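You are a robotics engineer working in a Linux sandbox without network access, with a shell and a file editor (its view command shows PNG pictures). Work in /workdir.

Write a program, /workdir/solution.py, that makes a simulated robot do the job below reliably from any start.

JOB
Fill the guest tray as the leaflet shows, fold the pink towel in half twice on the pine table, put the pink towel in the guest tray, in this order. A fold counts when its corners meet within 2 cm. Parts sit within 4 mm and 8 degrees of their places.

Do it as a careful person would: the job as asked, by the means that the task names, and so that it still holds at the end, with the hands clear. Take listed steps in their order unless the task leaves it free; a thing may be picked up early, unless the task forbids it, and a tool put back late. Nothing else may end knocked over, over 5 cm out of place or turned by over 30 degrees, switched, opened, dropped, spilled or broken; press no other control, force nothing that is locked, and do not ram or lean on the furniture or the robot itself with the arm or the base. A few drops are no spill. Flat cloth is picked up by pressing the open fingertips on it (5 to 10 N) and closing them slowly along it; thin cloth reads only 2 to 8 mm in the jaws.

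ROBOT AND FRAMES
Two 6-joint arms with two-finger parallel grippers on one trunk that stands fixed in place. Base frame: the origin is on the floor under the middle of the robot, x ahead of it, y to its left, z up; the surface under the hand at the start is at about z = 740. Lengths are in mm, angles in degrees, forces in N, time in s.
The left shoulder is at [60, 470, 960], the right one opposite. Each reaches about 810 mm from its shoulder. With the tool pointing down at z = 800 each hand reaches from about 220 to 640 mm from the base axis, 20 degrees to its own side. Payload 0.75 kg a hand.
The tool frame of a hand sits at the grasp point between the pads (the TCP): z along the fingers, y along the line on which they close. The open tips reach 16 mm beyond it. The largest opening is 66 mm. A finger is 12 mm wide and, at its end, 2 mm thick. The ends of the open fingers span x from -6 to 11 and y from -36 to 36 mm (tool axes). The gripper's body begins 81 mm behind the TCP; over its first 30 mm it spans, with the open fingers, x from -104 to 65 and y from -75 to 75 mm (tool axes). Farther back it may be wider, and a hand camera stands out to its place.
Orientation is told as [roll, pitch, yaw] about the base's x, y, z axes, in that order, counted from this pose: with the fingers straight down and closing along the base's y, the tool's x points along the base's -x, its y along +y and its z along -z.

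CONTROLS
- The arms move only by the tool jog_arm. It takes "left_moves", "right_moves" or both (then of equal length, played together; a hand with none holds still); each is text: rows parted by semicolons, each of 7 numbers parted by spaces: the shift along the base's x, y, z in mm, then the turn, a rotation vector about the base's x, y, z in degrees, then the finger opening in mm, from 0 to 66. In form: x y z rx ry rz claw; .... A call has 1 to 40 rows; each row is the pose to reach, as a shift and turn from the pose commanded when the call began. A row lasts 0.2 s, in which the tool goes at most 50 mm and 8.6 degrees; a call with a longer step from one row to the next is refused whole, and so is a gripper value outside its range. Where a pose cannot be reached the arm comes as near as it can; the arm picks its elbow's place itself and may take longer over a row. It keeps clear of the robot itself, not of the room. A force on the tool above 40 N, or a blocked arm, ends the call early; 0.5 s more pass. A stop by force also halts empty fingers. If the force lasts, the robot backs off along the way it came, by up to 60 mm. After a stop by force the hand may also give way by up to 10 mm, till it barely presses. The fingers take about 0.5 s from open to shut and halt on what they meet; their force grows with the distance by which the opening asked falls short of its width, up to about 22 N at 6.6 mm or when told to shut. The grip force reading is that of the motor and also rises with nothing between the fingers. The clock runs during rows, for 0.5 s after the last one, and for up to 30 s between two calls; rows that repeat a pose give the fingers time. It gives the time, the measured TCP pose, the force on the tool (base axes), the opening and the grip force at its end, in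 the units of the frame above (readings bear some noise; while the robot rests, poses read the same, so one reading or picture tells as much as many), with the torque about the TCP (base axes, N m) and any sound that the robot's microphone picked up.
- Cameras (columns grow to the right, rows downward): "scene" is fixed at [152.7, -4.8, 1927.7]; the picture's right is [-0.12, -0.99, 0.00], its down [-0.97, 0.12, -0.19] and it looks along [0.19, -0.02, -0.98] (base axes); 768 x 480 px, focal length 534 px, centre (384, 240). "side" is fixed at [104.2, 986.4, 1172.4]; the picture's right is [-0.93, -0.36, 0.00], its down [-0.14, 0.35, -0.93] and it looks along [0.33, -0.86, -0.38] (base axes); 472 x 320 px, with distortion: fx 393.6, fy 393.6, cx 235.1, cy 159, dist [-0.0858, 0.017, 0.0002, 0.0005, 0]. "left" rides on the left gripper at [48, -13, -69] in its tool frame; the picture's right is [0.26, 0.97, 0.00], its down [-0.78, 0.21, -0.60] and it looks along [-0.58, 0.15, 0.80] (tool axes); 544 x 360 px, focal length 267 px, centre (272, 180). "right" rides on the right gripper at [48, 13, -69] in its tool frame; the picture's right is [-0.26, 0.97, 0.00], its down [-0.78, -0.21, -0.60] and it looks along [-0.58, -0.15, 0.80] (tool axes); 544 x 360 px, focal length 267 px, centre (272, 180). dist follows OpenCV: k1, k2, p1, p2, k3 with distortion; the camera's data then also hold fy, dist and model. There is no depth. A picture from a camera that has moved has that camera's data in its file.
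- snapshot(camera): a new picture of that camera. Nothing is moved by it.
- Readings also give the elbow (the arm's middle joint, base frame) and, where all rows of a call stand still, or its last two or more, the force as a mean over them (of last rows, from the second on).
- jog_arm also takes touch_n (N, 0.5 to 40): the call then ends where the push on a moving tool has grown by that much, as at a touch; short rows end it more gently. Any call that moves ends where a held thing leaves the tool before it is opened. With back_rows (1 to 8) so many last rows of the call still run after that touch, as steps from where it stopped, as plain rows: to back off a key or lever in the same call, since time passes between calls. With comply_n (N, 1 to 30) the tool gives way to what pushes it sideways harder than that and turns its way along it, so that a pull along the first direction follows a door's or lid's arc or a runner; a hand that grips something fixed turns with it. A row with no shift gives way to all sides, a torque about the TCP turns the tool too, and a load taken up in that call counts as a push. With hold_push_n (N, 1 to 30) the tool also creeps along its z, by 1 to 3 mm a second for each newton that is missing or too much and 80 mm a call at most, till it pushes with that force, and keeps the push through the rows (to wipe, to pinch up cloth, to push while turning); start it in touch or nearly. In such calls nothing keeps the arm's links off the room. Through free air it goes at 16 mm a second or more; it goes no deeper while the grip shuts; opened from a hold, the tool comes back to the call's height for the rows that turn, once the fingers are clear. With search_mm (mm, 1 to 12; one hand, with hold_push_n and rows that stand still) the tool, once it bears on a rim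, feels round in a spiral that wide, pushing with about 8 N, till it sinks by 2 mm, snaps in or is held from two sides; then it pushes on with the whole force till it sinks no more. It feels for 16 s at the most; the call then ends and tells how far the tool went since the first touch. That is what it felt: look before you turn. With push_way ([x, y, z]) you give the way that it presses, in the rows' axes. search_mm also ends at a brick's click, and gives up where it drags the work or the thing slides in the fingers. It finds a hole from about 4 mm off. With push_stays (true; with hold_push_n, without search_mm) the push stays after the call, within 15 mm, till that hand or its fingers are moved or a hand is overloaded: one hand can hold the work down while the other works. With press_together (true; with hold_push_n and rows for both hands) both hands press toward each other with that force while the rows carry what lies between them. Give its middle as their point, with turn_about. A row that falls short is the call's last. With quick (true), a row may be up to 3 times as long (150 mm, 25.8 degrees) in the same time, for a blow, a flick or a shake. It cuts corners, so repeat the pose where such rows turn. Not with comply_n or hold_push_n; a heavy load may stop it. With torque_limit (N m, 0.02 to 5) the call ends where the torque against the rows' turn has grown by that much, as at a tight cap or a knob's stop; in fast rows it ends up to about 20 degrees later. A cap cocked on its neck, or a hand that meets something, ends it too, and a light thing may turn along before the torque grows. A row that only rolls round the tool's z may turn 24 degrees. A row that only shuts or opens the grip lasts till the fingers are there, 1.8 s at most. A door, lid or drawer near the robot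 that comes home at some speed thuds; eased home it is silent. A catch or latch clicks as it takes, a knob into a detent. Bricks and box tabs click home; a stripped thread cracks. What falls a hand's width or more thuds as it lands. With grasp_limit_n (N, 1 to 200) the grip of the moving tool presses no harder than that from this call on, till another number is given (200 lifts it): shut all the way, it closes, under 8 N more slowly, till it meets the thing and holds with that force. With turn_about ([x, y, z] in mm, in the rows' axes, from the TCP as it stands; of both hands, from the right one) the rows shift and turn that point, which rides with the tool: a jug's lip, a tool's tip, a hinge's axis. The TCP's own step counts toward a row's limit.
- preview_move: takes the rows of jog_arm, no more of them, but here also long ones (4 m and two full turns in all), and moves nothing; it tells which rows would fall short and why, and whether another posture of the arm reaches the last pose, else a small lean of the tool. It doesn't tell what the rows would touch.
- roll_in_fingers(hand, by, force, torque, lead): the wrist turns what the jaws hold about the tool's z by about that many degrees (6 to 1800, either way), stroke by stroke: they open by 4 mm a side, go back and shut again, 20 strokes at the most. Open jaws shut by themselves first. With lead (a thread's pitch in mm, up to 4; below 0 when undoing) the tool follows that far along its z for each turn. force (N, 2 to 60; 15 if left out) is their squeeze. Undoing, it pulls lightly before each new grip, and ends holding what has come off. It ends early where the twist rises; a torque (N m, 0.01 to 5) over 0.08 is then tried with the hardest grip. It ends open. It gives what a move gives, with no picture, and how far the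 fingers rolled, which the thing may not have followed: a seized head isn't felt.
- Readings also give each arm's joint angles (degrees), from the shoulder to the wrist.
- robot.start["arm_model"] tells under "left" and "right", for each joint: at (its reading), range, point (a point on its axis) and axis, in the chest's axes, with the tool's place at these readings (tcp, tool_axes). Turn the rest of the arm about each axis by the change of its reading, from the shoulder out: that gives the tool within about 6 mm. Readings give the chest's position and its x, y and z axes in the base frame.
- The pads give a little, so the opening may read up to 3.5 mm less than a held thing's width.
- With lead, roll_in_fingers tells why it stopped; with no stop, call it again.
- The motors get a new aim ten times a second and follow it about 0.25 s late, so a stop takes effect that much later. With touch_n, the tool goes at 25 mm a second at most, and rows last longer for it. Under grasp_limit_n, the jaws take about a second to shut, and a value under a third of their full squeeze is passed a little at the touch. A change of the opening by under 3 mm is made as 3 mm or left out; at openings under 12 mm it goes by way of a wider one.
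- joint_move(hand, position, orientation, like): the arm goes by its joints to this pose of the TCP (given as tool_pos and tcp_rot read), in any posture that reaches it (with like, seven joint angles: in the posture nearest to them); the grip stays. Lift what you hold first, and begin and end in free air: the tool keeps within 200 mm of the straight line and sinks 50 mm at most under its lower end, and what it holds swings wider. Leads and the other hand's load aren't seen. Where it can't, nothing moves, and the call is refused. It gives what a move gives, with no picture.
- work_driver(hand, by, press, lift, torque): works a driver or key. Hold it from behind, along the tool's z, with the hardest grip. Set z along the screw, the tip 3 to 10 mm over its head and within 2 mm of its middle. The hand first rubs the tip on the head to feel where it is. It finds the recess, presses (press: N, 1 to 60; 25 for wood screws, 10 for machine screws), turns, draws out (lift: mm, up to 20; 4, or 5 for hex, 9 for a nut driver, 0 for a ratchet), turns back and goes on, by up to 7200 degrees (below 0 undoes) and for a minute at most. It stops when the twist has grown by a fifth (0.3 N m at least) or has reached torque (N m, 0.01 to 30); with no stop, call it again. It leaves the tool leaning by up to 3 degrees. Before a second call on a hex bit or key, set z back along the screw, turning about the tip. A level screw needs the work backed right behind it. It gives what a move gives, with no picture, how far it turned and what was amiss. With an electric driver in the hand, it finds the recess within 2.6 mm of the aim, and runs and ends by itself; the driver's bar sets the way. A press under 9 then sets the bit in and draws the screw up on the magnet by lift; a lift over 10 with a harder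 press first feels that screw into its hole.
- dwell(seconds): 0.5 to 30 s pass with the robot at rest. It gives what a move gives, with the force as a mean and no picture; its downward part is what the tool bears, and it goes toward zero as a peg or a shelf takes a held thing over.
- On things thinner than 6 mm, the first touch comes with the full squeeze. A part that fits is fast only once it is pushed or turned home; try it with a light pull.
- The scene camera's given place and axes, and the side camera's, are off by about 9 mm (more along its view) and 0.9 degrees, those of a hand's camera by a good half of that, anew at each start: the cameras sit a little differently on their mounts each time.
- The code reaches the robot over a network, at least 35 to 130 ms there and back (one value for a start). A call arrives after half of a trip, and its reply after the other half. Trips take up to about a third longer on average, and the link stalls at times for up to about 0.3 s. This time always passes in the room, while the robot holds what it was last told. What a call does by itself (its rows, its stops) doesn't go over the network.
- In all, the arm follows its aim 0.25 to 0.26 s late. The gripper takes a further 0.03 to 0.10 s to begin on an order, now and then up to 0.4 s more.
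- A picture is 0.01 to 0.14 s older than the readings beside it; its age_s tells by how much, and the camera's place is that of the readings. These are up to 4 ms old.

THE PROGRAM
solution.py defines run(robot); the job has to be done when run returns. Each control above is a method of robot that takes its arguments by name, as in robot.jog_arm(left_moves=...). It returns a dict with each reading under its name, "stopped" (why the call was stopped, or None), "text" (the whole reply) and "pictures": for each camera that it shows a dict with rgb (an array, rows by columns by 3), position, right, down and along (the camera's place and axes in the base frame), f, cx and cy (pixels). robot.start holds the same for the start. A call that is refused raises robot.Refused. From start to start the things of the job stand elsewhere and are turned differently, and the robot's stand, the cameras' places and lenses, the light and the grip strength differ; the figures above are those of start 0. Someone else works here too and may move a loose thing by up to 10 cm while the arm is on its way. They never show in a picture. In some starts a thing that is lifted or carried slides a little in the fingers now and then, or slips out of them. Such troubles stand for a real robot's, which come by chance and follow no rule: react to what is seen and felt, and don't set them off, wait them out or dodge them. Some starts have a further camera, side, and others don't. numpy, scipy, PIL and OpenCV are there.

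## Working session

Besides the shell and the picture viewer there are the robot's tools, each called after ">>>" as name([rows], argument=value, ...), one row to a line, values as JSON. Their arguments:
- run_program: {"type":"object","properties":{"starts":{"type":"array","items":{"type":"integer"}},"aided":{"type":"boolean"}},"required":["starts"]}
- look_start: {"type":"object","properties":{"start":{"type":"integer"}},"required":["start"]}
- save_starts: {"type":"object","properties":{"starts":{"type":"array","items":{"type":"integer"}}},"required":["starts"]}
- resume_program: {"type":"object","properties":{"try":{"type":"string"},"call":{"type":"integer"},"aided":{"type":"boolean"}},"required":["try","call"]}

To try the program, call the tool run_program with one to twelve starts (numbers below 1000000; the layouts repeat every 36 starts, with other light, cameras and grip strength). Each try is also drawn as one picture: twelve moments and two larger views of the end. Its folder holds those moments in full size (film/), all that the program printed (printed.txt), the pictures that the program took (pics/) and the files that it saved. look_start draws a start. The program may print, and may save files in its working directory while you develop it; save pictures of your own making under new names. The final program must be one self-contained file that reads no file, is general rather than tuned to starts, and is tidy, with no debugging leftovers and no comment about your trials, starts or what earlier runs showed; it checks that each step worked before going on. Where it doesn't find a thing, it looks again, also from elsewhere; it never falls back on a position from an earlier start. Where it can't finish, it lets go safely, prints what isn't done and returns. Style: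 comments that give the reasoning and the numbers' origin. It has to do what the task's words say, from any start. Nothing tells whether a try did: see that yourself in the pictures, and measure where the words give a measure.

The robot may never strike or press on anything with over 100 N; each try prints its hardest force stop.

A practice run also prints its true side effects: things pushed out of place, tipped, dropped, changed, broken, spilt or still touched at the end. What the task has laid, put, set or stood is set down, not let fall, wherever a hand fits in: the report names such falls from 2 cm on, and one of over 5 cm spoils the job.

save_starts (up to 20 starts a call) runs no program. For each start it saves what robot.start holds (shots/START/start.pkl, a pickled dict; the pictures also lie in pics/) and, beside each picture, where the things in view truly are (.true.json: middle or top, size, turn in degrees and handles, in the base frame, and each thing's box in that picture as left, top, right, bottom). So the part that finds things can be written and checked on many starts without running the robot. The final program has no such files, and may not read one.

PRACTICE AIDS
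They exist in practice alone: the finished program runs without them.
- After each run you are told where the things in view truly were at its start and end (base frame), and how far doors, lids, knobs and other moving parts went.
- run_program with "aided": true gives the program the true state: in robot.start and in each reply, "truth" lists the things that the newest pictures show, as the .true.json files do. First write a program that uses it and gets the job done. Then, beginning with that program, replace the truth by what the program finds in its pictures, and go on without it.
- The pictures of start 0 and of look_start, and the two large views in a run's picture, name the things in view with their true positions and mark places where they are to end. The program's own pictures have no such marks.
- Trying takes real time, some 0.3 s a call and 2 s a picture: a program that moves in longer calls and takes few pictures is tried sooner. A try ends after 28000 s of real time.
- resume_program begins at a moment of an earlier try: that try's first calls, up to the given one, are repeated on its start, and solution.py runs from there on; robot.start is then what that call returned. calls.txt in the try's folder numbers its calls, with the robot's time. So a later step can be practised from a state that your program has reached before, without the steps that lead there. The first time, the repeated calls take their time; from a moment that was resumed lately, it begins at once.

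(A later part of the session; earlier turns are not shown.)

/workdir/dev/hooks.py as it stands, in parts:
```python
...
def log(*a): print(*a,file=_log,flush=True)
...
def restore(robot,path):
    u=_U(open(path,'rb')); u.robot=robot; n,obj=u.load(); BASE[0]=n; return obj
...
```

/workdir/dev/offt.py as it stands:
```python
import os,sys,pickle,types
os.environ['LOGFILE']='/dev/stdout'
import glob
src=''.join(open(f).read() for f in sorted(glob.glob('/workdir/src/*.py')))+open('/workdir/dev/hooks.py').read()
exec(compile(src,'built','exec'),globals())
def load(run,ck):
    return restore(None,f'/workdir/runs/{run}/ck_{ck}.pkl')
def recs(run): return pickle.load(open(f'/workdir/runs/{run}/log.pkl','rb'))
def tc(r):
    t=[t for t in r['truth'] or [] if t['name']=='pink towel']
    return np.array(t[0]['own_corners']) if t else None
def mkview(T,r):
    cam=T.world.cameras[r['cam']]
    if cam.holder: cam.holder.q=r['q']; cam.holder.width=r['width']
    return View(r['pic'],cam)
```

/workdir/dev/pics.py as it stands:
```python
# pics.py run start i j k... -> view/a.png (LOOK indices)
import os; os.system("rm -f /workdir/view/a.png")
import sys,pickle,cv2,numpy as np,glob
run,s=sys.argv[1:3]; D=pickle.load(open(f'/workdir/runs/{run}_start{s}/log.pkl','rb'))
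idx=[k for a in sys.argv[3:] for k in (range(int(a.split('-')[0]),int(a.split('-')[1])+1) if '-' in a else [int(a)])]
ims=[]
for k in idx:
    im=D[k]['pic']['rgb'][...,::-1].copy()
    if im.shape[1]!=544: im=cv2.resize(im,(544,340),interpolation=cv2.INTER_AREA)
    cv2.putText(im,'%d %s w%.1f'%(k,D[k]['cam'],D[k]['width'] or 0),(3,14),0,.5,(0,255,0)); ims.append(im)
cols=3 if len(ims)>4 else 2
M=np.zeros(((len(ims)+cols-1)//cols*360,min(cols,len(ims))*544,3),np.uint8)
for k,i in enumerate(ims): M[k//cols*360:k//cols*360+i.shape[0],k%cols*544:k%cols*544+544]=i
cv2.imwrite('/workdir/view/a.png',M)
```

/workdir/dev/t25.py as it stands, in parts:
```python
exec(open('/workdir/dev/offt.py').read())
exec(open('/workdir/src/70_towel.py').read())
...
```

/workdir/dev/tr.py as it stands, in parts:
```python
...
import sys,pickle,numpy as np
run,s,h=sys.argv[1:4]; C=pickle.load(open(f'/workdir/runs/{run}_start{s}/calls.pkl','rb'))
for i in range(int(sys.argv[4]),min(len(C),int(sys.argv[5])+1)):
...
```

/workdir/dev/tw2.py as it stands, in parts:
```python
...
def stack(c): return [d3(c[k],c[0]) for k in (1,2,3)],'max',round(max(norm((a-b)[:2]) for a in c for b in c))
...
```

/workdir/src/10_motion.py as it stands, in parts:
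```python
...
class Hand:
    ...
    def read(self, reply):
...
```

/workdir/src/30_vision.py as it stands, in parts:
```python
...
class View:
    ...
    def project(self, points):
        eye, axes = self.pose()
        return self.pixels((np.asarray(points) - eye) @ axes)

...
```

```bash
cd /workdir; cat > dev/tl.sh <<'EOF'
#!/bin/bash
# tl.sh run start : towel part of the log
sed -n '/^FILLED\|^RESUMED/,$p' /workdir/runs/$1_start$2/log.txt | grep -v "^FILM\|^   fit\|^  plan" | sed 's/LOOK \([0-9]*\).*/#\1/; s/array//g; s/\(\.[0-9]\)[0-9]*/\1/g; s/\.\([], ]\)/\1/g; s/\[ */[/g; s/, /,/g; s/CHECKPOINT/CK/' | tr '\n' ';' | sed 's/  */ /g; s/STEP/\nSTEP/g' | cut -c1-${W:-2000}; echo
EOF
chmod +x dev/tl.sh; dev/tl.sh 029 9; dev/tl.sh 029 8 | head -6
```

```text
FILLED 376.2;#82;
STEP folds 0 area 0.2 [None,12,None,None] t376 open 0.2 [[411,-148,743],[657,-103,744],[507,-143,747],[426,-133,801]] [52.5,35.4]; take left [406.6 10.3 740 ] -39.7 cost 2; closed [(5.1,41,4)];#83;strung 355 t401 open 0.4 [[308,126,753],[526,279,743],[436,262,743],[390,419,743]] [5.1,35.4]; take left [307.9 133.4 740 ] 77.7 cost 1; closed [(3.2,29,2)];#84;strung 461 t427 open 0.4 [[348,138,750],[486,19,774],[354,365,743],[382,475,766]] [2.1,35.4]; take right [465.3 24 740 ] 87.8 cost 19; closed [(4.8,41,6)];#86;triangle 330 t455 open 0.5 [[518,74,743],[304,8,793],[284,419,743],[377,279,743]] [27.0,4.3];FAILED the towel has not opened;#87;
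STEP folds 0 area 0.5 [None,3,None,None] t464 open 0.5 [[503,61,743],[270,-40,788],[284,419,743],[378,277,743]] [27.0,26.7]; take left [277.5 -35.2 740 ] 57.9 cost 1; closed [(3.4,28,2)];#88;strung 432 t487 open 0.4 [[465,45,755],[294,203,743],[466,267,776],[380,476,795]] [2.9,26.7]; take left [464.9 54.2 740 ] 104.9 cost 13; closed [(2.6,28,3)];#89;strung 491 t513 open 0.5 [[480,-11,747],[306,67,760],[256,274,746],[390,475,760]] [2.2,26.7]; take right [478.6 -3.9 740 ] 108.4 cost 14; closed [(2.9,36,6)];#91;triangle 363 t542 open 0.4 [[296,-20,760],[431,321,743],[474,102,743],[346,435,750]] [27.4,2.4]; closed [(2.9,26,2)];#93;
STEP folds 0 area 0.4 [None,None,8,6] t567 open 0.4 [[525,-3,769],[548,408,743],[394,196,747],[305,423,766]] [27.4,27.0]; take left [545 411.3 740 ] -148.1 cost 2; closed [(4.2,25,2)];#94;strung 485 t591 open 0.5 [[431,-11,743],[445,228,743],[277,290,744],[391,474,754]] [3.4,27.0]; take right [428.5 -5.7 740 ] 94.2 cost 3; closed [(3.4,41,4)];#96;triangle 384 t620 open 0.4 [[501,67,743],[298,-14,755],[301,448,745],[365,306,759]] [26.9,2.9]; closed [(2.9,29,7)];#98;
STEP folds 0 area 0.6 [None,None,None,None] t645 open 0.6 [[538,-11,748],[457,487,743],[355,306,743],[364,167,749]] [27.4,26.9]; take left [455.3 488.9 740 ] -93.0 cost 1; closed [(2.9,33,2)];#99;strung 493 t668 open 0.5 [[377,-20,743],[362,390,743],[404,201,743],[392,474,752]] [2.6,26.9]; take right [377.3 -13.9 740 ] 76.8 cost 2; closed [(2.7,42,4)];#101;triangle 382 t697 open 0.6 [[524,83,743],[297,-17,765],[482,313,753],[308,457,754]] [26.7,2.4]; closed [(3.4,27,2)];#103;
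STEP folds 0 area 0.4 [None,None,None,9] t722 open 0.4 [[522,-7,764],[424,219,743],[550,398,751],[323,446,757]] [27.2,27.4]; take left [314 448.5 740 ] -27.6 cost 7; closed [(2.9,39,3)];#104;strung 484 t746 open 0.5 [[299,-1,743],[433,292,743],[386,182,743],[386,476,762]] [2.7,27.4]; take right [298.2 4.9 740 ] 68.4 cost 3; closed [(3.5,43,4)];#106;triangle 403 t775 open 0.6 [[460,106,743],[298,-14,754],[499,333,747],[289,474,763]] [27.2,3.5]; closed [(2.7,27,2)];#108;
STEP folds 0 area 0.5 [None,None,None,None] t800 open 0.5 [[527,-12,755],[432,200,743],[546,405,753],[290,448,762]] [26.7,27.4]; take left [545.4 411.4 740 ] -147.6 cost 2; closed [(3.5,26,2)];#109;strung 464 t824 open 0.4 [[447,19,744],[322,387,743],[351,170,743],[397,475,767]] [2.4,27.4]; take right [476.6 23.2 740 ] 118.0 cost 20; closed [(5.3,40,10)];#111;triangle 366 t854 open 0.4 [[391,49,743],[281,-23,756],[232,405,729],[445,333,747]] [27.4,5.1]; closed [(2.6,27,2)];#113;
STEP folds 0 area 0.9 [3,2,3,4] t878 open 0.9 [[334,-33,743],[519,-7,744],[285,396,743],[560,420,745]] [27.0,26.7];CK flat_6 call 512 t 878.5;#114; inspect right 2 [-2.2 -0.2 0 ] err [[-4,1,-3]];#115; inspect left 2 [2.4 2.3 0 ] err [[0,8,-3]]; closed [(3.8,38,4),(3.2,35,2)];#117;half [np.True_,np.True_] [(([280 , -2.4,740 ]),2,'err [[-2,6,-5]]'),(([304 ,431.7,740 ]),3,'err [[0,6,-3]]')] t902 open 0.6 [[282,-8,745],[457,7,860],[304,426,743],[453,397,850]] [3.0,3.7];#119; hover right 1 [-0 -1.2 0 ] err [[-4,4,-5]];#120; hover left 2 [-0.2 -1.1 0 ] err [[2,7,-3]]; landed [([0.6,1.9,2.3]),([3.3,-0.4, 0.7])];#121;
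STEP folds 1 area 0.5 [4,0,1,1] t916 open 0.5 pairs [14,16,11] [11,-20,6] [26.9,26.6]; sides [432 141 441 137] area 1.0;CK fold1_7 call 534 t 915.5;#122; inspect left 2 [1.9 1.3 0 ] err [[-14,-12,-16],[0,4,-5]];#123; inspect left 2 [3.2 4.9 0 ] err [[3,6,-3],[-8,26,-9]]; closed [(7.8,27,5)];pinched t931 open 0.5 pairs [14,16,11] [9,-13,8] [4.5,26.6]; landed [-0.3 -0.5 1 ] 3.5;#125;
STEP folds 2 area 0.3 [3,1,3,1] t943 open 0.2 stack [276,-7,745] [[13,15,5],[9,13,15],[-1,28,18]] max 28 [26.6,26.6]; sides [225 137 210 155] area 1.0;CK fold2_8 call 549 t 943.3;#126; inspect right 2 [-7.1 -1 0 ] err [[-7,-26,-23],[-17,-11,-20],[-21,-13,-10],[-8,2,-5]]; closed [(11.0,41,17)];scooped t961 open 0.2 stack [292,-3,763] [[6,11,5],[-8,32,20],[2,25,21]] max 33 [26.6,10.6];hanging t970 open 0.1 stack [515,-290,1001] [[11,-6,4],[31,9,10],[28,-1,16]] max 32 [26.6,10.1];laid t974 open 0.2 stack [344,-289,767] [[12,-5,6],[30,8,19],[30,0,21]] max 31 [26.6,10.1];#131;DONE t987 open 0.2 stack [336,-282,749] [[8,-6,5],[13,-2,16],[23,7,18]] max 24 [26.6,27.7];#133;

FILLED 438.8;#89;
STEP folds 0 area 0.2 [10,None,None,7] t439 open 0.2 [[310,-150,743],[410,-184,743],[566,-193,743],[328,-137,783]] [52.6,35.5]; take left [364.5 0.2 740 ] -64.0 cost 2; closed [(5.5,41,5)];#90;strung 353 t465 open 0.5 [[344,126,743],[398,183,751],[298,388,743],[267,422,751]] [4.7,35.5]; take left [343 127.1 740 ] 79.3 cost 1; closed [(3.5,29,2)];#91;strung 488 t490 open 0.5 [[457,-6,743],[307,371,743],[413,252,743],[388,477,751]] [3.5,35.5]; take right [455.5 -5.4 740 ] 103.4 cost 11; closed [(3.5,38,7)];#93;triangle 385 t519 open 0.5 [[535,86,743],[297,-10,751],[503,314,746],[296,437,770]] [26.9,3.5]; closed [(2.7,28,1)];#95;
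STEP folds 0 area 0.5 [None,None,None,None] t544 open 0.4 [[525,3,743],[464,227,743],[559,405,748],[298,434,763]] [26.9,27.3]; take left [514.3 2.8 740 ] 68.5 cost 28; closed [(4.3,32,5)];#96;strung 419 t567 open 0.4 [[424,180,743],[358,81,743],[477,272,743],[389,477,750]] [3.9,27.3]; take left [284.1 71.7 740 ] 58.3 cost 1; closed [(6.2,27,4)];#97;strung 390 t594 open 0.4 [[437,136,743],[346,91,752],[526,393,747],[441,455,758]] [4.7,27.3]; take left [343.7 91.5 740 ] 101.0 cost 2; closed [(3.1,27,2)];#98;strung 497 t620 open 0.4 [[360,-18,743],[476,170,743],[293,242,756],[400,478,762]] [2.3,27.3]; take right [358 -18.5 740 ] 94.8 cost 2; closed [(3.9,39,6)];#100;triangle 413 t649 open 0.5 [[525,74,743],[301,-16,753],[339,220,743],[308,418,752]] [26.9,3.9]; closed [(5.9,30,4)];#102;
STEP folds 0 area 0.3 [None,7,None,None] t674 open 0.3 [[538,3,743],[562,147,743],[441,253,743],[481,473,747]] [27.3,26.5]; take left [570.6 354.8 740 ] -174.5 cost 2; closed [(4.7,28,8)];#103;strung 352 t700 open 0.3 [[434,128,743],[417,196,743],[333,416,748],[343,298,761]] [3.9,26.5]; take left [431.6 127.2 740 ] 117.5 cost 2; closed [(3.1,27,2)];#104;strung 487 t726 open 0.4 [[442,-4,743],[417,61,749],[351,293,743],[395,479,752]] [2.7,26.5]; take right [439 -5.5 740 ] 110.0 cost 7; closed [(3.1,39,6)];#106;triangle 393 t755 open 0.4 [[316,41,743],[295,-13,756],[280,432,748],[507,322,750]] [26.9,2.7]; closed [(2.7,25,2)];#108;
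STEP folds 0 area 1.0 [3,6,4,4] t780 open 0.9 [[274,15,748],[544,3,753],[284,448,743],[553,419,752]] [26.9,27.3];CK flat_3 call 490 t 779.7;#109; inspect right 2 [0.3 2.2 0 ] err [[-3,-2,-8]];#110; inspect left 2 [1.8 1.2 0 ] err [[0,3,-3]];STOP stopped in row 7 (left hand): the force on the tool passed its limit at 46 N (the readings are from after the stop); the commanded pose is now the measured one; closed [(33.1,11,5),(41.0,5,2)];FAILED the left hand has lost the towel;#111;
STEP folds 0 area 0.6 [None,None,6,4] t813 open 0.6 [[413,-54,743],[335,43,761],[225,221,743],[488,295,752]] [40.2,40.2]; take left [277.3 48.7 740 ] 45.5 cost 1; closed [(3.5,29,3)];#112;strung 337 t838 open 0.3 [[366,248,743],[438,145,746],[403,323,743],[375,334,748]] [2.7,40.2]; take left [437.4 145.4 740 ] 95.0 cost 1; closed [(3.1,29,2)];#113;strung 471 t864 open 0.5 [[482,16,745],[275,79,749],[273,257,743],[389,479,752]] [3.1,40.2]; take right [479.7 16.8 740 ] 118.5 cost 21; closed [(5.9,37,9)];#115;triangle 302 t893 open 0.4 [[512,86,743],[296,-5,758],[447,261,743],[298,435,751]] [27.3,5.5];FAILED the towel has not opened;#116;
```

```bash
cd /workdir; python3 - <<'EOF'
import pickle
for s in (8,9,10,11,12,13):
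    D=pickle.load(open(f'runs/029_start{s}/log.pkl','rb'))
    print(s,len(D),[k for k,d in enumerate(D) if d['cam']=='side'][:30])
EOF
python3 dev/pics.py 029 9 100-108
```

```text
8 171 [92, 94, 99, 101, 105, 107, 114, 119, 121, 125, 128, 131, 136, 138]
9 134 [85, 90, 92, 95, 97, 100, 102, 105, 107, 110, 112, 116, 129]
10 173 [92, 94, 97, 99, 102, 104, 108, 113, 115]
11 184 [93, 95, 99, 101, 105, 107, 111, 113, 117, 119, 128, 130, 133, 135, 138, 144, 146, 149, 151, 154, 156, 160, 162, 166, 179]
12 227 [86, 88, 94, 96, 99, 101, 104, 106, 109, 113, 115, 119, 122, 125, 130, 132, 136, 139, 142, 149, 151, 163, 165, 168, 170, 176, 178, 186, 188, 191]
13 191 [88, 90, 93, 95, 100, 102, 105, 109, 111, 115, 118, 121, 132, 134, 138, 140, 143, 145, 148, 152, 154, 157, 159, 162, 164, 167, 169, 173, 186]
```

View /workdir/view/a.png

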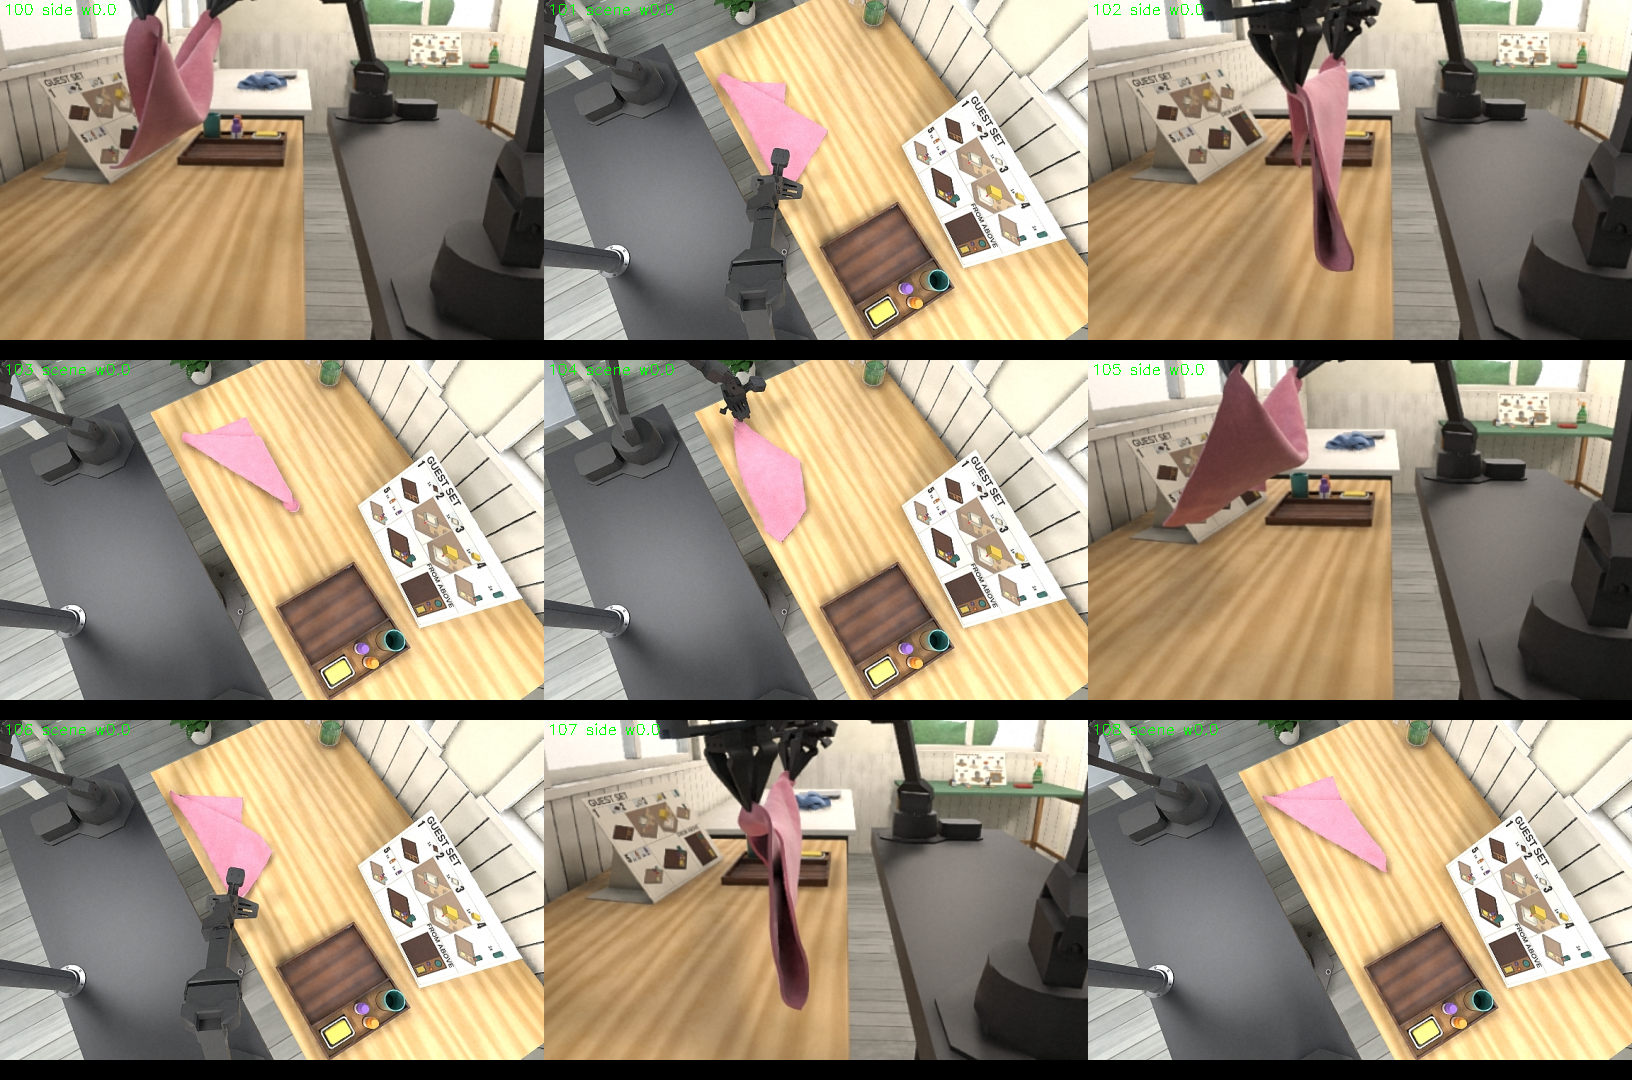

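```bash
cd /workdir; cat > dev/ts.sh <<'EOF'
#!/bin/bash
# ts.sh run starts : very short towel story
r=$1; shift; for s in "$@"; do echo "== $s"; sed -n '/^FILLED\|^RESUMED/,$p' /workdir/runs/${r}_start$s/log.txt | python3 -c "
import sys,re
out=''
for l in sys.stdin:
    l=l.strip()
    if l.startswith('LOOK'): n=l.split()[1]
    elif l.startswith('STEP'): out+='\n#%s f%s a%s %s'%(n,l.split()[2],l.split()[4],re.search(r'\[.*?\]',l).group().replace('None','-').replace(' ',''))+(' '+re.search(r'(pairs|stack).*?\] ?(max \d+)? ?(?=\[[0-9.]+, [0-9.]+\]$)',l).group().replace(' ','') if re.search('pairs|stack',l) else '')
    elif l.startswith('strung'): out+=' s'+l.split()[1]
    elif l.startswith('triangle'): out+=' T'+l.split()[1]
    elif l.startswith('closed'): out+=' '+'/'.join(re.findall(r'\(([0-9.]+),',l))
    elif l.startswith('FAILED'): out+=' !'+l[7:45]
    elif l.startswith('STOP'): out+=' STOP'
    elif l.startswith('half'): out+=' half'+''.join(x[0] for x in re.findall('True|False',l))
    elif l.startswith('inspect'): out+=' i'+l.split()[2]
    elif l.startswith('DONE'): out+='\nDONE '+l[5:].replace(', ',',')
    elif l.startswith('Traceback'): out+=' CRASH'
print(out.strip())
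"; done
EOF
chmod +x dev/ts.sh; dev/ts.sh 029 8 10 11 12 13
```

```text
== 8
#89 f0 a0.28 [10,-,-,7] 5.5 s353 3.5 s488 3.5 T385 2.7
#95 f0 a0.50 [-,-,-,-] 4.3 s419 6.2 s390 3.1 s497 3.9 T413 5.9
#102 f0 a0.38 [-,7,-,-] 4.7 s352 3.1 s487 3.1 T393 2.7
#108 f0 a1.01 [3,6,4,4] i2 i2 STOP 33.1/41.0 !the left hand has lost the towel
#111 f0 a0.63 [-,-,6,4] 3.5 s337 3.1 s471 5.9 T302 !the towel has not opened
#116 f0 a0.53 [11,-,-,-] 4.7 s407 2.7 s462 2.7 T370 3.9
#122 f0 a0.91 [2,5,4,3] i2 i2 6.6/6.2 halfFT halfFT halfFT !the towel does not hang flat
#134 f0 a0.49 [1,1,-,3] 5.5 s456 3.5 T411 2.7
#139 f0 a1.00 [3,6,5,1] i1 !a corner of the towel is not where it 
#141 f0 a1.00 [3,5,5,1] i1 !a corner of the towel is not where it 
#143 f0 a1.00 [3,6,5,1] i1 !a corner of the towel is not where it 
#145 f0 a1.00 [3,6,5,1] i1 !a corner of the towel is not where it 
#147 f0 a1.00 [3,6,5,1] i1 !a corner of the towel is not where it 
#149 f0 a1.00 [3,6,5,1] i1 !a corner of the towel is not where it 
#151 f0 a1.00 [3,6,5,1] i1 !a corner of the towel is not where it 
#153 f0 a1.00 [3,6,5,1] i1 !a corner of the towel is not where it 
#155 f0 a1.00 [3,6,5,1] i1 !a corner of the towel is not where it 
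#157 f0 a1.00 [3,5,5,1] i1 !a corner of the towel is not where it 
#159 f0 a1.00 [3,5,5,1] i1 !a corner of the towel is not where it 
#161 f0 a1.00 [3,6,5,2] i1 !a corner of the towel is not where it 
#163 f0 a1.00 [3,6,5,1] i1 !a corner of the towel is not where it 
#165 f0 a1.00 [3,6,5,2] i1 !a corner of the towel is not where it 
#167 f0 a1.00 [3,5,5,2] i1 !a corner of the towel is not where it 
#169 f0 a1.00 [3,5,5,1] i1 !a corner of the towel is not where it  !the towel is not folded: a corner of t
== 10
#89 f0 a0.26 [-,-,-,-] 5.8 s349 3.1 s480 8.8 T381 2.9
#95 f0 a0.46 [-,1,13,-] 5.5 s453 2.7 T384 3.1
#100 f0 a0.44 [-,-,-,-] 2.5 s470 3.1 T396 5.2
#105 f0 a0.36 [-,-,5,9] 3.8 s413 2.5 s472 5.0 T332 !the towel has not opened
#110 f0 a0.50 [-,-,-,-] 3.1 s429 2.9 s497 4.3 T408 2.7
#116 f0 a1.02 [4,5,4,1] i2 i1 !a corner of the towel is not where it 
#119 f0 a1.02 [3,5,4,1] i2 i1 !a corner of the towel is not where it 
#122 f0 a1.02 [3,5,4,1] i2 i1 !a corner of the towel is not where it 
#125 f0 a1.02 [3,5,4,1] i2 i1 !a corner of the towel is not where it 
#128 f0 a1.02 [3,5,5,1] i2 i1 !a corner of the towel is not where it 
#131 f0 a1.02 [3,5,5,1] i2 i1 !a corner of the towel is not where it 
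#134 f0 a1.02 [3,5,5,1] i2 i1 !a corner of the towel is not where it 
#137 f0 a1.02 [3,5,5,1] i2 i1 !a corner of the towel is not where it 
#140 f0 a1.02 [3,5,5,1] i2 i1 !a corner of the towel is not where it 
#143 f0 a1.02 [4,6,5,1] i2 i1 !a corner of the towel is not where it 
#146 f0 a1.02 [3,5,5,1] i2 i1 !a corner of the towel is not where it 
#149 f0 a1.02 [3,6,4,1] i2 i1 !a corner of the towel is not where it 
#152 f0 a1.02 [3,5,5,1] i2 i1 !a corner of the towel is not where it 
#155 f0 a1.02 [3,5,4,1] i2 i1 !a corner of the towel is not where it 
#158 f0 a1.02 [3,5,4,1] i2 i1 !a corner of the towel is not where it 
#161 f0 a1.02 [3,6,5,1] i2 i1 !a corner of the towel is not where it 
#164 f0 a1.02 [3,5,4,1] i2 i1 !a corner of the towel is not where it 
#167 f0 a1.02 [3,5,4,1] i2 i1 !a corner of the towel is not where it 
#170 f0 a1.02 [3,5,5,1] i2 i1 !a corner of the towel is not where it  !the towel is not folded: a corner of t
== 11
#90 f0 a0.29 [10,6,-,8] 4.9 s335 3.9 s482 2.9 T378 2.8
#96 f0 a0.46 [-,-,-,-] 3.5 s414 2.9 s449 2.7 T416 4.6
#102 f0 a0.42 [-,-,0,3] 3.8 s388 2.4 s489 4.1 T369 7.6
#108 f0 a0.44 [-,-,-,-] 4.8 s433 3.8 s483 8.8 T389 2.8
#114 f0 a0.96 [-,5,1,2] 2.9 s344 4.3 s472 3.8 T364 2.7
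#120 f0 a0.46 [-,-,-,-] 2.5 s410 3.6 s417 4.1 s436 2.7 s423 3.6 !no two opposite corners of the towel w
#125 f0 a0.45 [3,-,-,-] 4.3 s414 8.5 s499 4.1 T364 2.7
#131 f0 a0.46 [3,-,-,-] 2.2 s485 3.6 T373 2.7
#136 f0 a0.50 [-,-,-,-] 2.9 s454 2.9 T346 !the towel has not opened
#140 f0 a0.36 [3,-,-,-] 4.5 s233 3.5 s432 3.5 s484 2.7 T381 3.4
#147 f0 a0.43 [-,-,-,-] 2.7 s486 2.8 T400 3.4
#152 f0 a0.55 [-,-,-,-] 2.7 s482 8.8 T358 7.6
#157 f0 a0.37 [-,-,-,-] 2.2 s420 6.2 s468 2.9 T411 2.8
#163 f0 a1.00 [2,3,1,3] i2 i2 3.2/3.1 halfTT
#171 f1 a0.56 [1,2,3,1] pairs[8,18,14][9,-19,15] i2 i2 8.1
#175 f2 a0.28 [2,3,1,2] stack[285,-5,743][[6,17,6],[11,4,9],[3,14,21]]max18 i2 13.3
DONE t1866 open 0.27 stack [269,-213,748] [[5,-8,7],[-5,-10,18],[5,-1,23]] max 13 [26.9,31.6]
== 12
#83 f0 a0.27 [-,-,8,-] 5.2 s340 3.0 s500 2.8 T381 3.0
#89 f0 a0.46 [-,-,-,-] 5.2 s410 6.2 s428 4.5 s427 2.5 s503 4.0 T394 3.0
#97 f0 a0.50 [-,-,-,-] 3.0 s474 3.2 T366 4.2
#102 f0 a0.42 [13,-,-,-] 3.2 s458 6.2 T419 3.0
#107 f0 a0.60 [3,-,-,-] 3.5 s478 2.8 T333 !the towel has not opened
#111 f0 a0.57 [5,4,-,-] 2.8 s483 3.0 T408 3.0
#116 f0 a0.85 [3,5,5,2] i2 i2 6.0/7.0 halfFF halfFT halfFT !the towel does not hang flat
#128 f0 a0.53 [-,3,-,6] 4.8 s453 3.0 T412 2.8
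#133 f0 a0.96 [3,5,5,2] i2 i2 2.8/4.5 halfFT halfFT halfFT !the towel does not hang flat
#145 f0 a0.56 [3,2,-,-] 6.5 s346 8.0 s430 2.5 s468 3.0 T369 3.0
#152 f0 a0.46 [-,-,-,-] 2.8 s444 5.0 s357 8.8 s452 STOP 46.5 !the right hand has lost the towel
#156 f0 a0.21 [-,-,-,-] 8.5 s403 3.2 STOP !stopped in row 34 (left hand): the hel
#158 f0 a0.54 [-,-,-,-] 3.0 s267 4.0 s351 6.2 s435 6.2 s501 4.0 T405 3.8
#166 f0 a0.95 [-,3,5,4] 3.0 s457 3.5 T386 3.0
#171 f0 a0.45 [-,-,-,-] 2.8 s432 4.2 s394 8.5 s447 3.0 s453 5.2 T384 3.0
#179 f0 a0.60 [11,-,-,-] 5.0 s423 4.0 s427 4.0 s397 5.0 s419 6.5 !no two opposite corners of the towel w
#184 f0 a0.55 [-,0,3,4] 3.0 s481 5.5 T354 4.0
#189 f0 a0.46 [-,-,-,8] 9.0 s499 3.0 T406 4.0
#194 f0 a0.55 [-,-,-,-] 4.0 s456 8.2 T249 !the towel has not opened
#198 f0 a0.54 [-,-,-,-] 4.0 s449 5.0 T375 3.0
#203 f0 a1.01 [3,-,2,4] i2 i2 2.8/3.0 halfFT halfFT halfFT !the towel does not hang flat
#215 f0 a0.64 [2,1,-,2] 3.0 STOP !stopped in row 14 (left hand): the hel
#216 f0 a0.40 [1,0,-,-] 3.0 s481 3.0 T382 3.0
#221 f0 a0.45 [-,-,-,-] 2.8 s421 6.5 s436 3.5 s490 2.8 T321 !the towel has not opened !the towel is not folded: the towel has
== 13
#85 f0 a0.28 [6,-,-,7] 5.1 s329 3.5 s453 6.4 T394 4.2
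#91 f0 a0.55 [-,-,3,3] 2.9 s488 3.3 T402 5.5
#96 f0 a0.60 [-,-,-,-] 4.8 s394 !no two opposite corners of the towel w
#98 f0 a0.54 [-,-,-,-] 5.5 s472 7.3 T405 3.3
#103 f0 a0.54 [-,-,5,-] 7.9 s465 8.4 T290 !the towel has not opened
#107 f0 a0.60 [3,3,-,-] 2.6 s487 3.3 T415 3.1
#112 f0 a0.88 [3,6,4,4] i2 i2 7.7/2.4 halfTF halfTF halfTT
#126 f1 a0.51 [2,1,3,4] pairs[55,17,6][-12,-33,3] i2 i2 8.8
#130 f2 a0.25 [3,3,1,2] stack[338,-50,743][[55,16,6],[-13,31,15],[9,11,31]]max70 3.3 s484 4.4 T372 2.6
#135 f0 a0.45 [10,-,-,8] 2.6 s430 3.5 s460 3.3 T375 3.7
#141 f0 a0.49 [-,-,-,-] 2.9 s498 2.9 T382 3.5
#146 f0 a0.54 [-,-,-,-] 3.1 s490 7.5 T347 !the towel has not opened
#150 f0 a0.51 [-,-,-,-] 4.8 s459 8.4 T369 2.9
#155 f0 a0.84 [-,-,1,5] 2.9 s460 3.5 T379 3.7
#160 f0 a0.52 [-,-,-,-] 6.2 s467 6.6 T368 3.7
#165 f0 a0.53 [-,-,-,-] 2.9 s468 3.7 T397 4.8
#170 f0 a0.87 [3,8,0,5] i2 i2 2.9/4.0 halfTT
#178 f1 a0.54 [2,1,3,1] pairs[3,13,15][2,-21,6] i2 i2 10.1
#182 f2 a0.27 [3,2,1,2] stack[288,-20,743][[2,12,6],[3,11,14],[3,15,19]]max15 i2 9.7
DONE t1673 open 0.26 stack [356,-264,748] [[-4,-9,7],[-7,-11,15],[-2,-5,18]] max 13 [27.1,26.8]
```

```bash
cd /workdir; cat > dev/top.py <<'EOF'
# top.py run key starts... : top-down crops of the scene pictures that precede log lines beginning with key -> view/a.png
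import sys,re
exec(open('/workdir/dev/offt.py').read())
run,keys=sys.argv[1:3]; keys=tuple(keys.split(',')); S=float(os.environ.get('S',.4)); ims=[]
gx,gy=np.meshgrid(np.arange(660,200,-1/S),np.arange(560,-120,-1/S),indexing='ij'); G=np.stack([gx,gy,gx*0+743],-1)
for s in sys.argv[3:]:
    s,_,sel=s.partition(':')
    D=recs(f'{run}_start{s}'); cks=sorted(glob.glob(f'/workdir/runs/{run}_start{s}/ck_*.pkl')) or [os.environ['CK']]; T=restore(None,cks[0]); T=getattr(T,'table',T); n=None; mine=[]
    for l in open(f'/workdir/runs/{run}_start{s}/log.txt'):
        if l.startswith(('LOOK','FILM')) and D[int(l.split()[1])]['cam']=='scene': n=int(l.split()[1])
        if l.strip().startswith(keys):
            v=mkview(T,D[n]); uv=v.project(G).astype(np.float32)
            im=cv2.remap(D[n]['pic']['rgb'][...,::-1].copy(),uv[...,0],uv[...,1],cv2.INTER_CUBIC)
            c=tc(D[n])
            for k,p in enumerate(c if c is not None else []): cv2.putText(im,str(k),(int((560-p[1])*S)-4,int((660-p[0])*S)+4),0,.4,(255,0,0))
            cv2.putText(im,'%s#%d %s'%(s,n,' '.join(l.split()[:2])[:16]),(2,11),0,.4,(0,0,0)); mine.append(im)
    ims+=eval('mine[%s]'%sel.replace('-',':',1)) if sel else mine
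    del D
cols=int(1640//ims[0].shape[1]); h,w=ims[0].shape[:2]
M=np.zeros(((len(ims)+cols-1)//cols*h,min(cols,len(ims))*w,3),np.uint8)
for k,i in enumerate(ims): M[k//cols*h:k//cols*h+h,k%cols*w:k%cols*w+w]=i
cv2.imwrite('/workdir/view/a.png',M); print(len(ims))
EOF
python3 dev/top.py 029 triangle 8 10 11 13 | tail -1
```

```text
36
```

View /workdir/view/a.png

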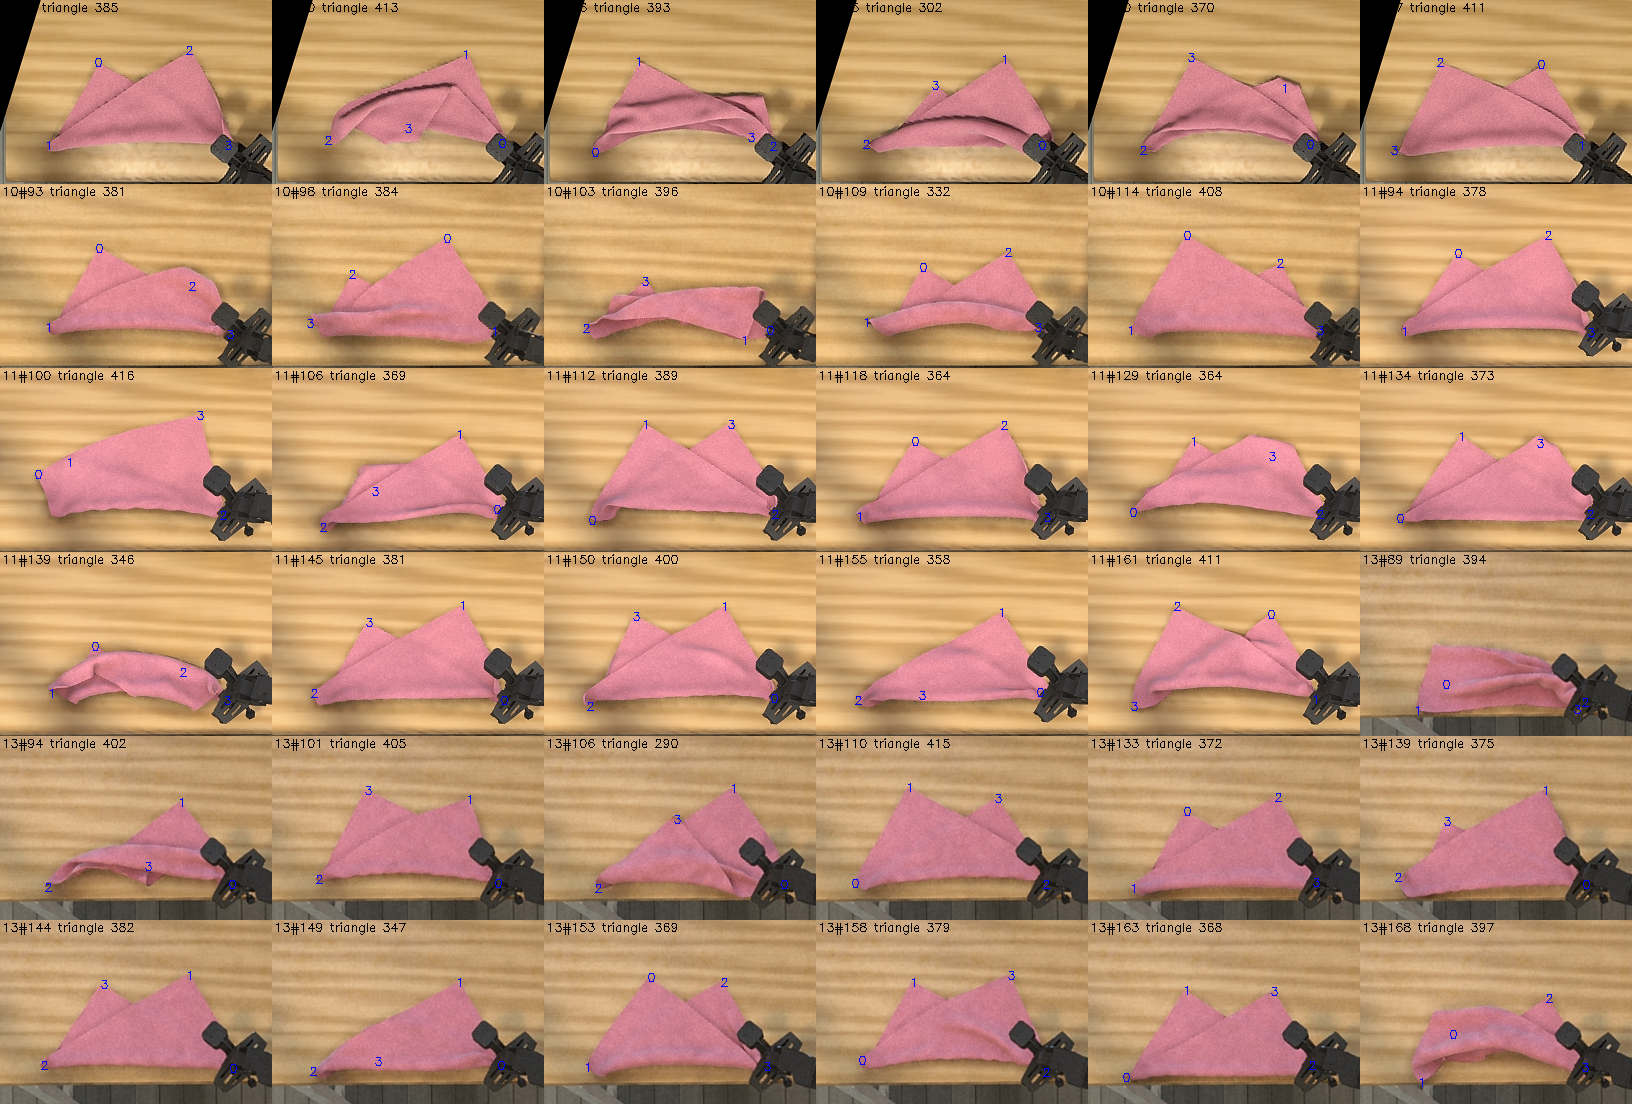

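```bash
cd /workdir; ls -la runs/029_start8/*.pkl; python3 dev/pics.py 029 8 140 109 110 111; cp view/a.png view/b.png;  python3 dev/pics.py 029 10 116 117 118 ; python3 -c "
import cv2,numpy as np
a=cv2.imread('view/a.png');b=cv2.imread('view/b.png');cv2.imwrite('view/a.png',np.hstack([np.vstack([b[:360,:544],b[:360,544:]]),np.vstack([b[360:,:544],b[360:,544:]]),np.vstack([a[:360,544:],a[360:,:544]])]))"; grep -A12 "CHECKPOINT flat_3" runs/029_start8/log.txt | cut -c1-300;  grep -A8 "CHECKPOINT flat_8" runs/029_start8/log.txt | cut -c1-300; grep -A8 "CHECKPOINT flat_5" runs/029_start10/log.txt | cut -c1-300
```

```text
-rw-r--r-- 1 agent agent 135915546 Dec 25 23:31 runs/029_start8/calls.pkl
-rw-r--r-- 1 agent agent    403925 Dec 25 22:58 runs/029_start8/ck_filled.pkl
-rw-r--r-- 1 agent agent    418540 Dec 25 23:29 runs/029_start8/ck_flat_10.pkl
-rw-r--r-- 1 agent agent    418540 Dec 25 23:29 runs/029_start8/ck_flat_11.pkl
-rw-r--r-- 1 agent agent    418540 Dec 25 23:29 runs/029_start8/ck_flat_12.pkl
-rw-r--r-- 1 agent agent    418540 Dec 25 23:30 runs/029_start8/ck_flat_13.pkl
-rw-r--r-- 1 agent agent    418540 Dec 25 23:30 runs/029_start8/ck_flat_14.pkl
-rw-r--r-- 1 agent agent    418540 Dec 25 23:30 runs/029_start8/ck_flat_15.pkl
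-rw-r--r-- 1 agent agent    418540 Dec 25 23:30 runs/029_start8/ck_flat_16.pkl
-rw-r--r-- 1 agent agent    418540 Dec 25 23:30 runs/029_start8/ck_flat_17.pkl
-rw-r--r-- 1 agent agent    418540 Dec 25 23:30 runs/029_start8/ck_flat_18.pkl
-rw-r--r-- 1 agent agent    418540 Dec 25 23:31 runs/029_start8/ck_flat_19.pkl
-rw-r--r-- 1 agent agent    418540 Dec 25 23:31 runs/029_start8/ck_flat_20.pkl
-rw-r--r-- 1 agent agent    418540 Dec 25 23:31 runs/029_start8/ck_flat_21.pkl
-rw-r--r-- 1 agent agent    418540 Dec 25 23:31 runs/029_start8/ck_flat_22.pkl
-rw-r--r-- 1 agent agent    418540 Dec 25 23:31 runs/029_start8/ck_flat_23.pkl
-rw-r--r-- 1 agent agent    418526 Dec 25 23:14 runs/029_start8/ck_flat_3.pkl
-rw-r--r-- 1 agent agent    418526 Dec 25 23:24 runs/029_start8/ck_flat_6.pkl
-rw-r--r-- 1 agent agent    418526 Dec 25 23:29 runs/029_start8/ck_flat_8.pkl
-rw-r--r-- 1 agent agent    418540 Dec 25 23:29 runs/029_start8/ck_flat_9.pkl
-rw-r--r-- 1 agent agent 131050362 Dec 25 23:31 runs/029_start8/log.pkl
CHECKPOINT flat_3 call 490 t 779.7
  plan right cost 4 [(6, [67, 49, 71, -3, 53, -63]), (20, [64, 44, 84, -12, 32, -61])]
  plan left cost 11 [(6, [0, 15, 144, 23, 24, 17]), (20, [0, 17, 145, 67, 21, -20])]
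LOOK 109 right t=785.7 call 492
  inspect right 2 [0.3 2.2 0. ] err [[-3, -2, -8]]
LOOK 110 left t=785.7 call 493
  inspect left 2 [1.8 1.2 0. ] err [[0, 3, -3]]
STOP stopped in row 7 (left hand): the force on the tool passed its limit at 46 N (the readings are from after the stop); the commanded pose is now the measured one
  closed [(33.1, 11, 5), (41.0, 5, 2)]
FAILED the left hand has lost the towel
LOOK 111 scene t=812.8 call 507
   fit guest tray False 43/62/219 chi 0.1 sd 0.16 
STEP folds 0 area 0.63 [None, None, 6, 4] t813 open 0.61 [[413, -54, 743], [335, 43, 761], [225, 221, 743], [488, 295, 752]] [40.2, 40.2]
CHECKPOINT flat_8 call 646 t 1141.7
  plan right cost 4 [(6, [67, 48, 74, -2, 51, -67]), (20, [64, 44, 84, -12, 32, -61])]
  plan left cost 10 [(6, [3, 16, 140, 18, 23, 21]), (20, [2, 16, 147, 76, 16, -27])]
LOOK 140 right t=1148.0 call 648
  inspect right 1 [-0.2  5.1  0. ] err [[-2, -3, -3]]
FAILED a corner of the towel is not where it was
LOOK 141 scene t=1153.9 call 650
   fit guest tray False 43/62/219 chi 0.1 sd 0.15 
STEP folds 0 area 1.00 [3, 5, 5, 1] t1154 open 0.96 [[270, 11, 743], [538, -3, 743], [332, 427, 743], [551, 423, 749]] [65.9, 65.9]
CHECKPOINT flat_5 call 545 t 912.6
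  plan right cost 4 [(6, [65, 46, 77, -2, 49, -69]), (20, [63, 44, 85, -11, 31, -62])]
  plan left cost 10 [(6, [6, 15, 142, 19, 22, 23]), (20, [2, 16, 146, 75, 16, -26])]
LOOK 117 right t=919.4 call 547
  inspect right 2 [-0.8  1.   0. ] err [[-1, 1, -9]]
LOOK 118 left t=919.4 call 548
  inspect left 1 [0.3 0.8 0. ] err [[-7, 13, -3]]
FAILED a corner of the towel is not where it was
LOOK 119 scene t=925.4 call 550
```

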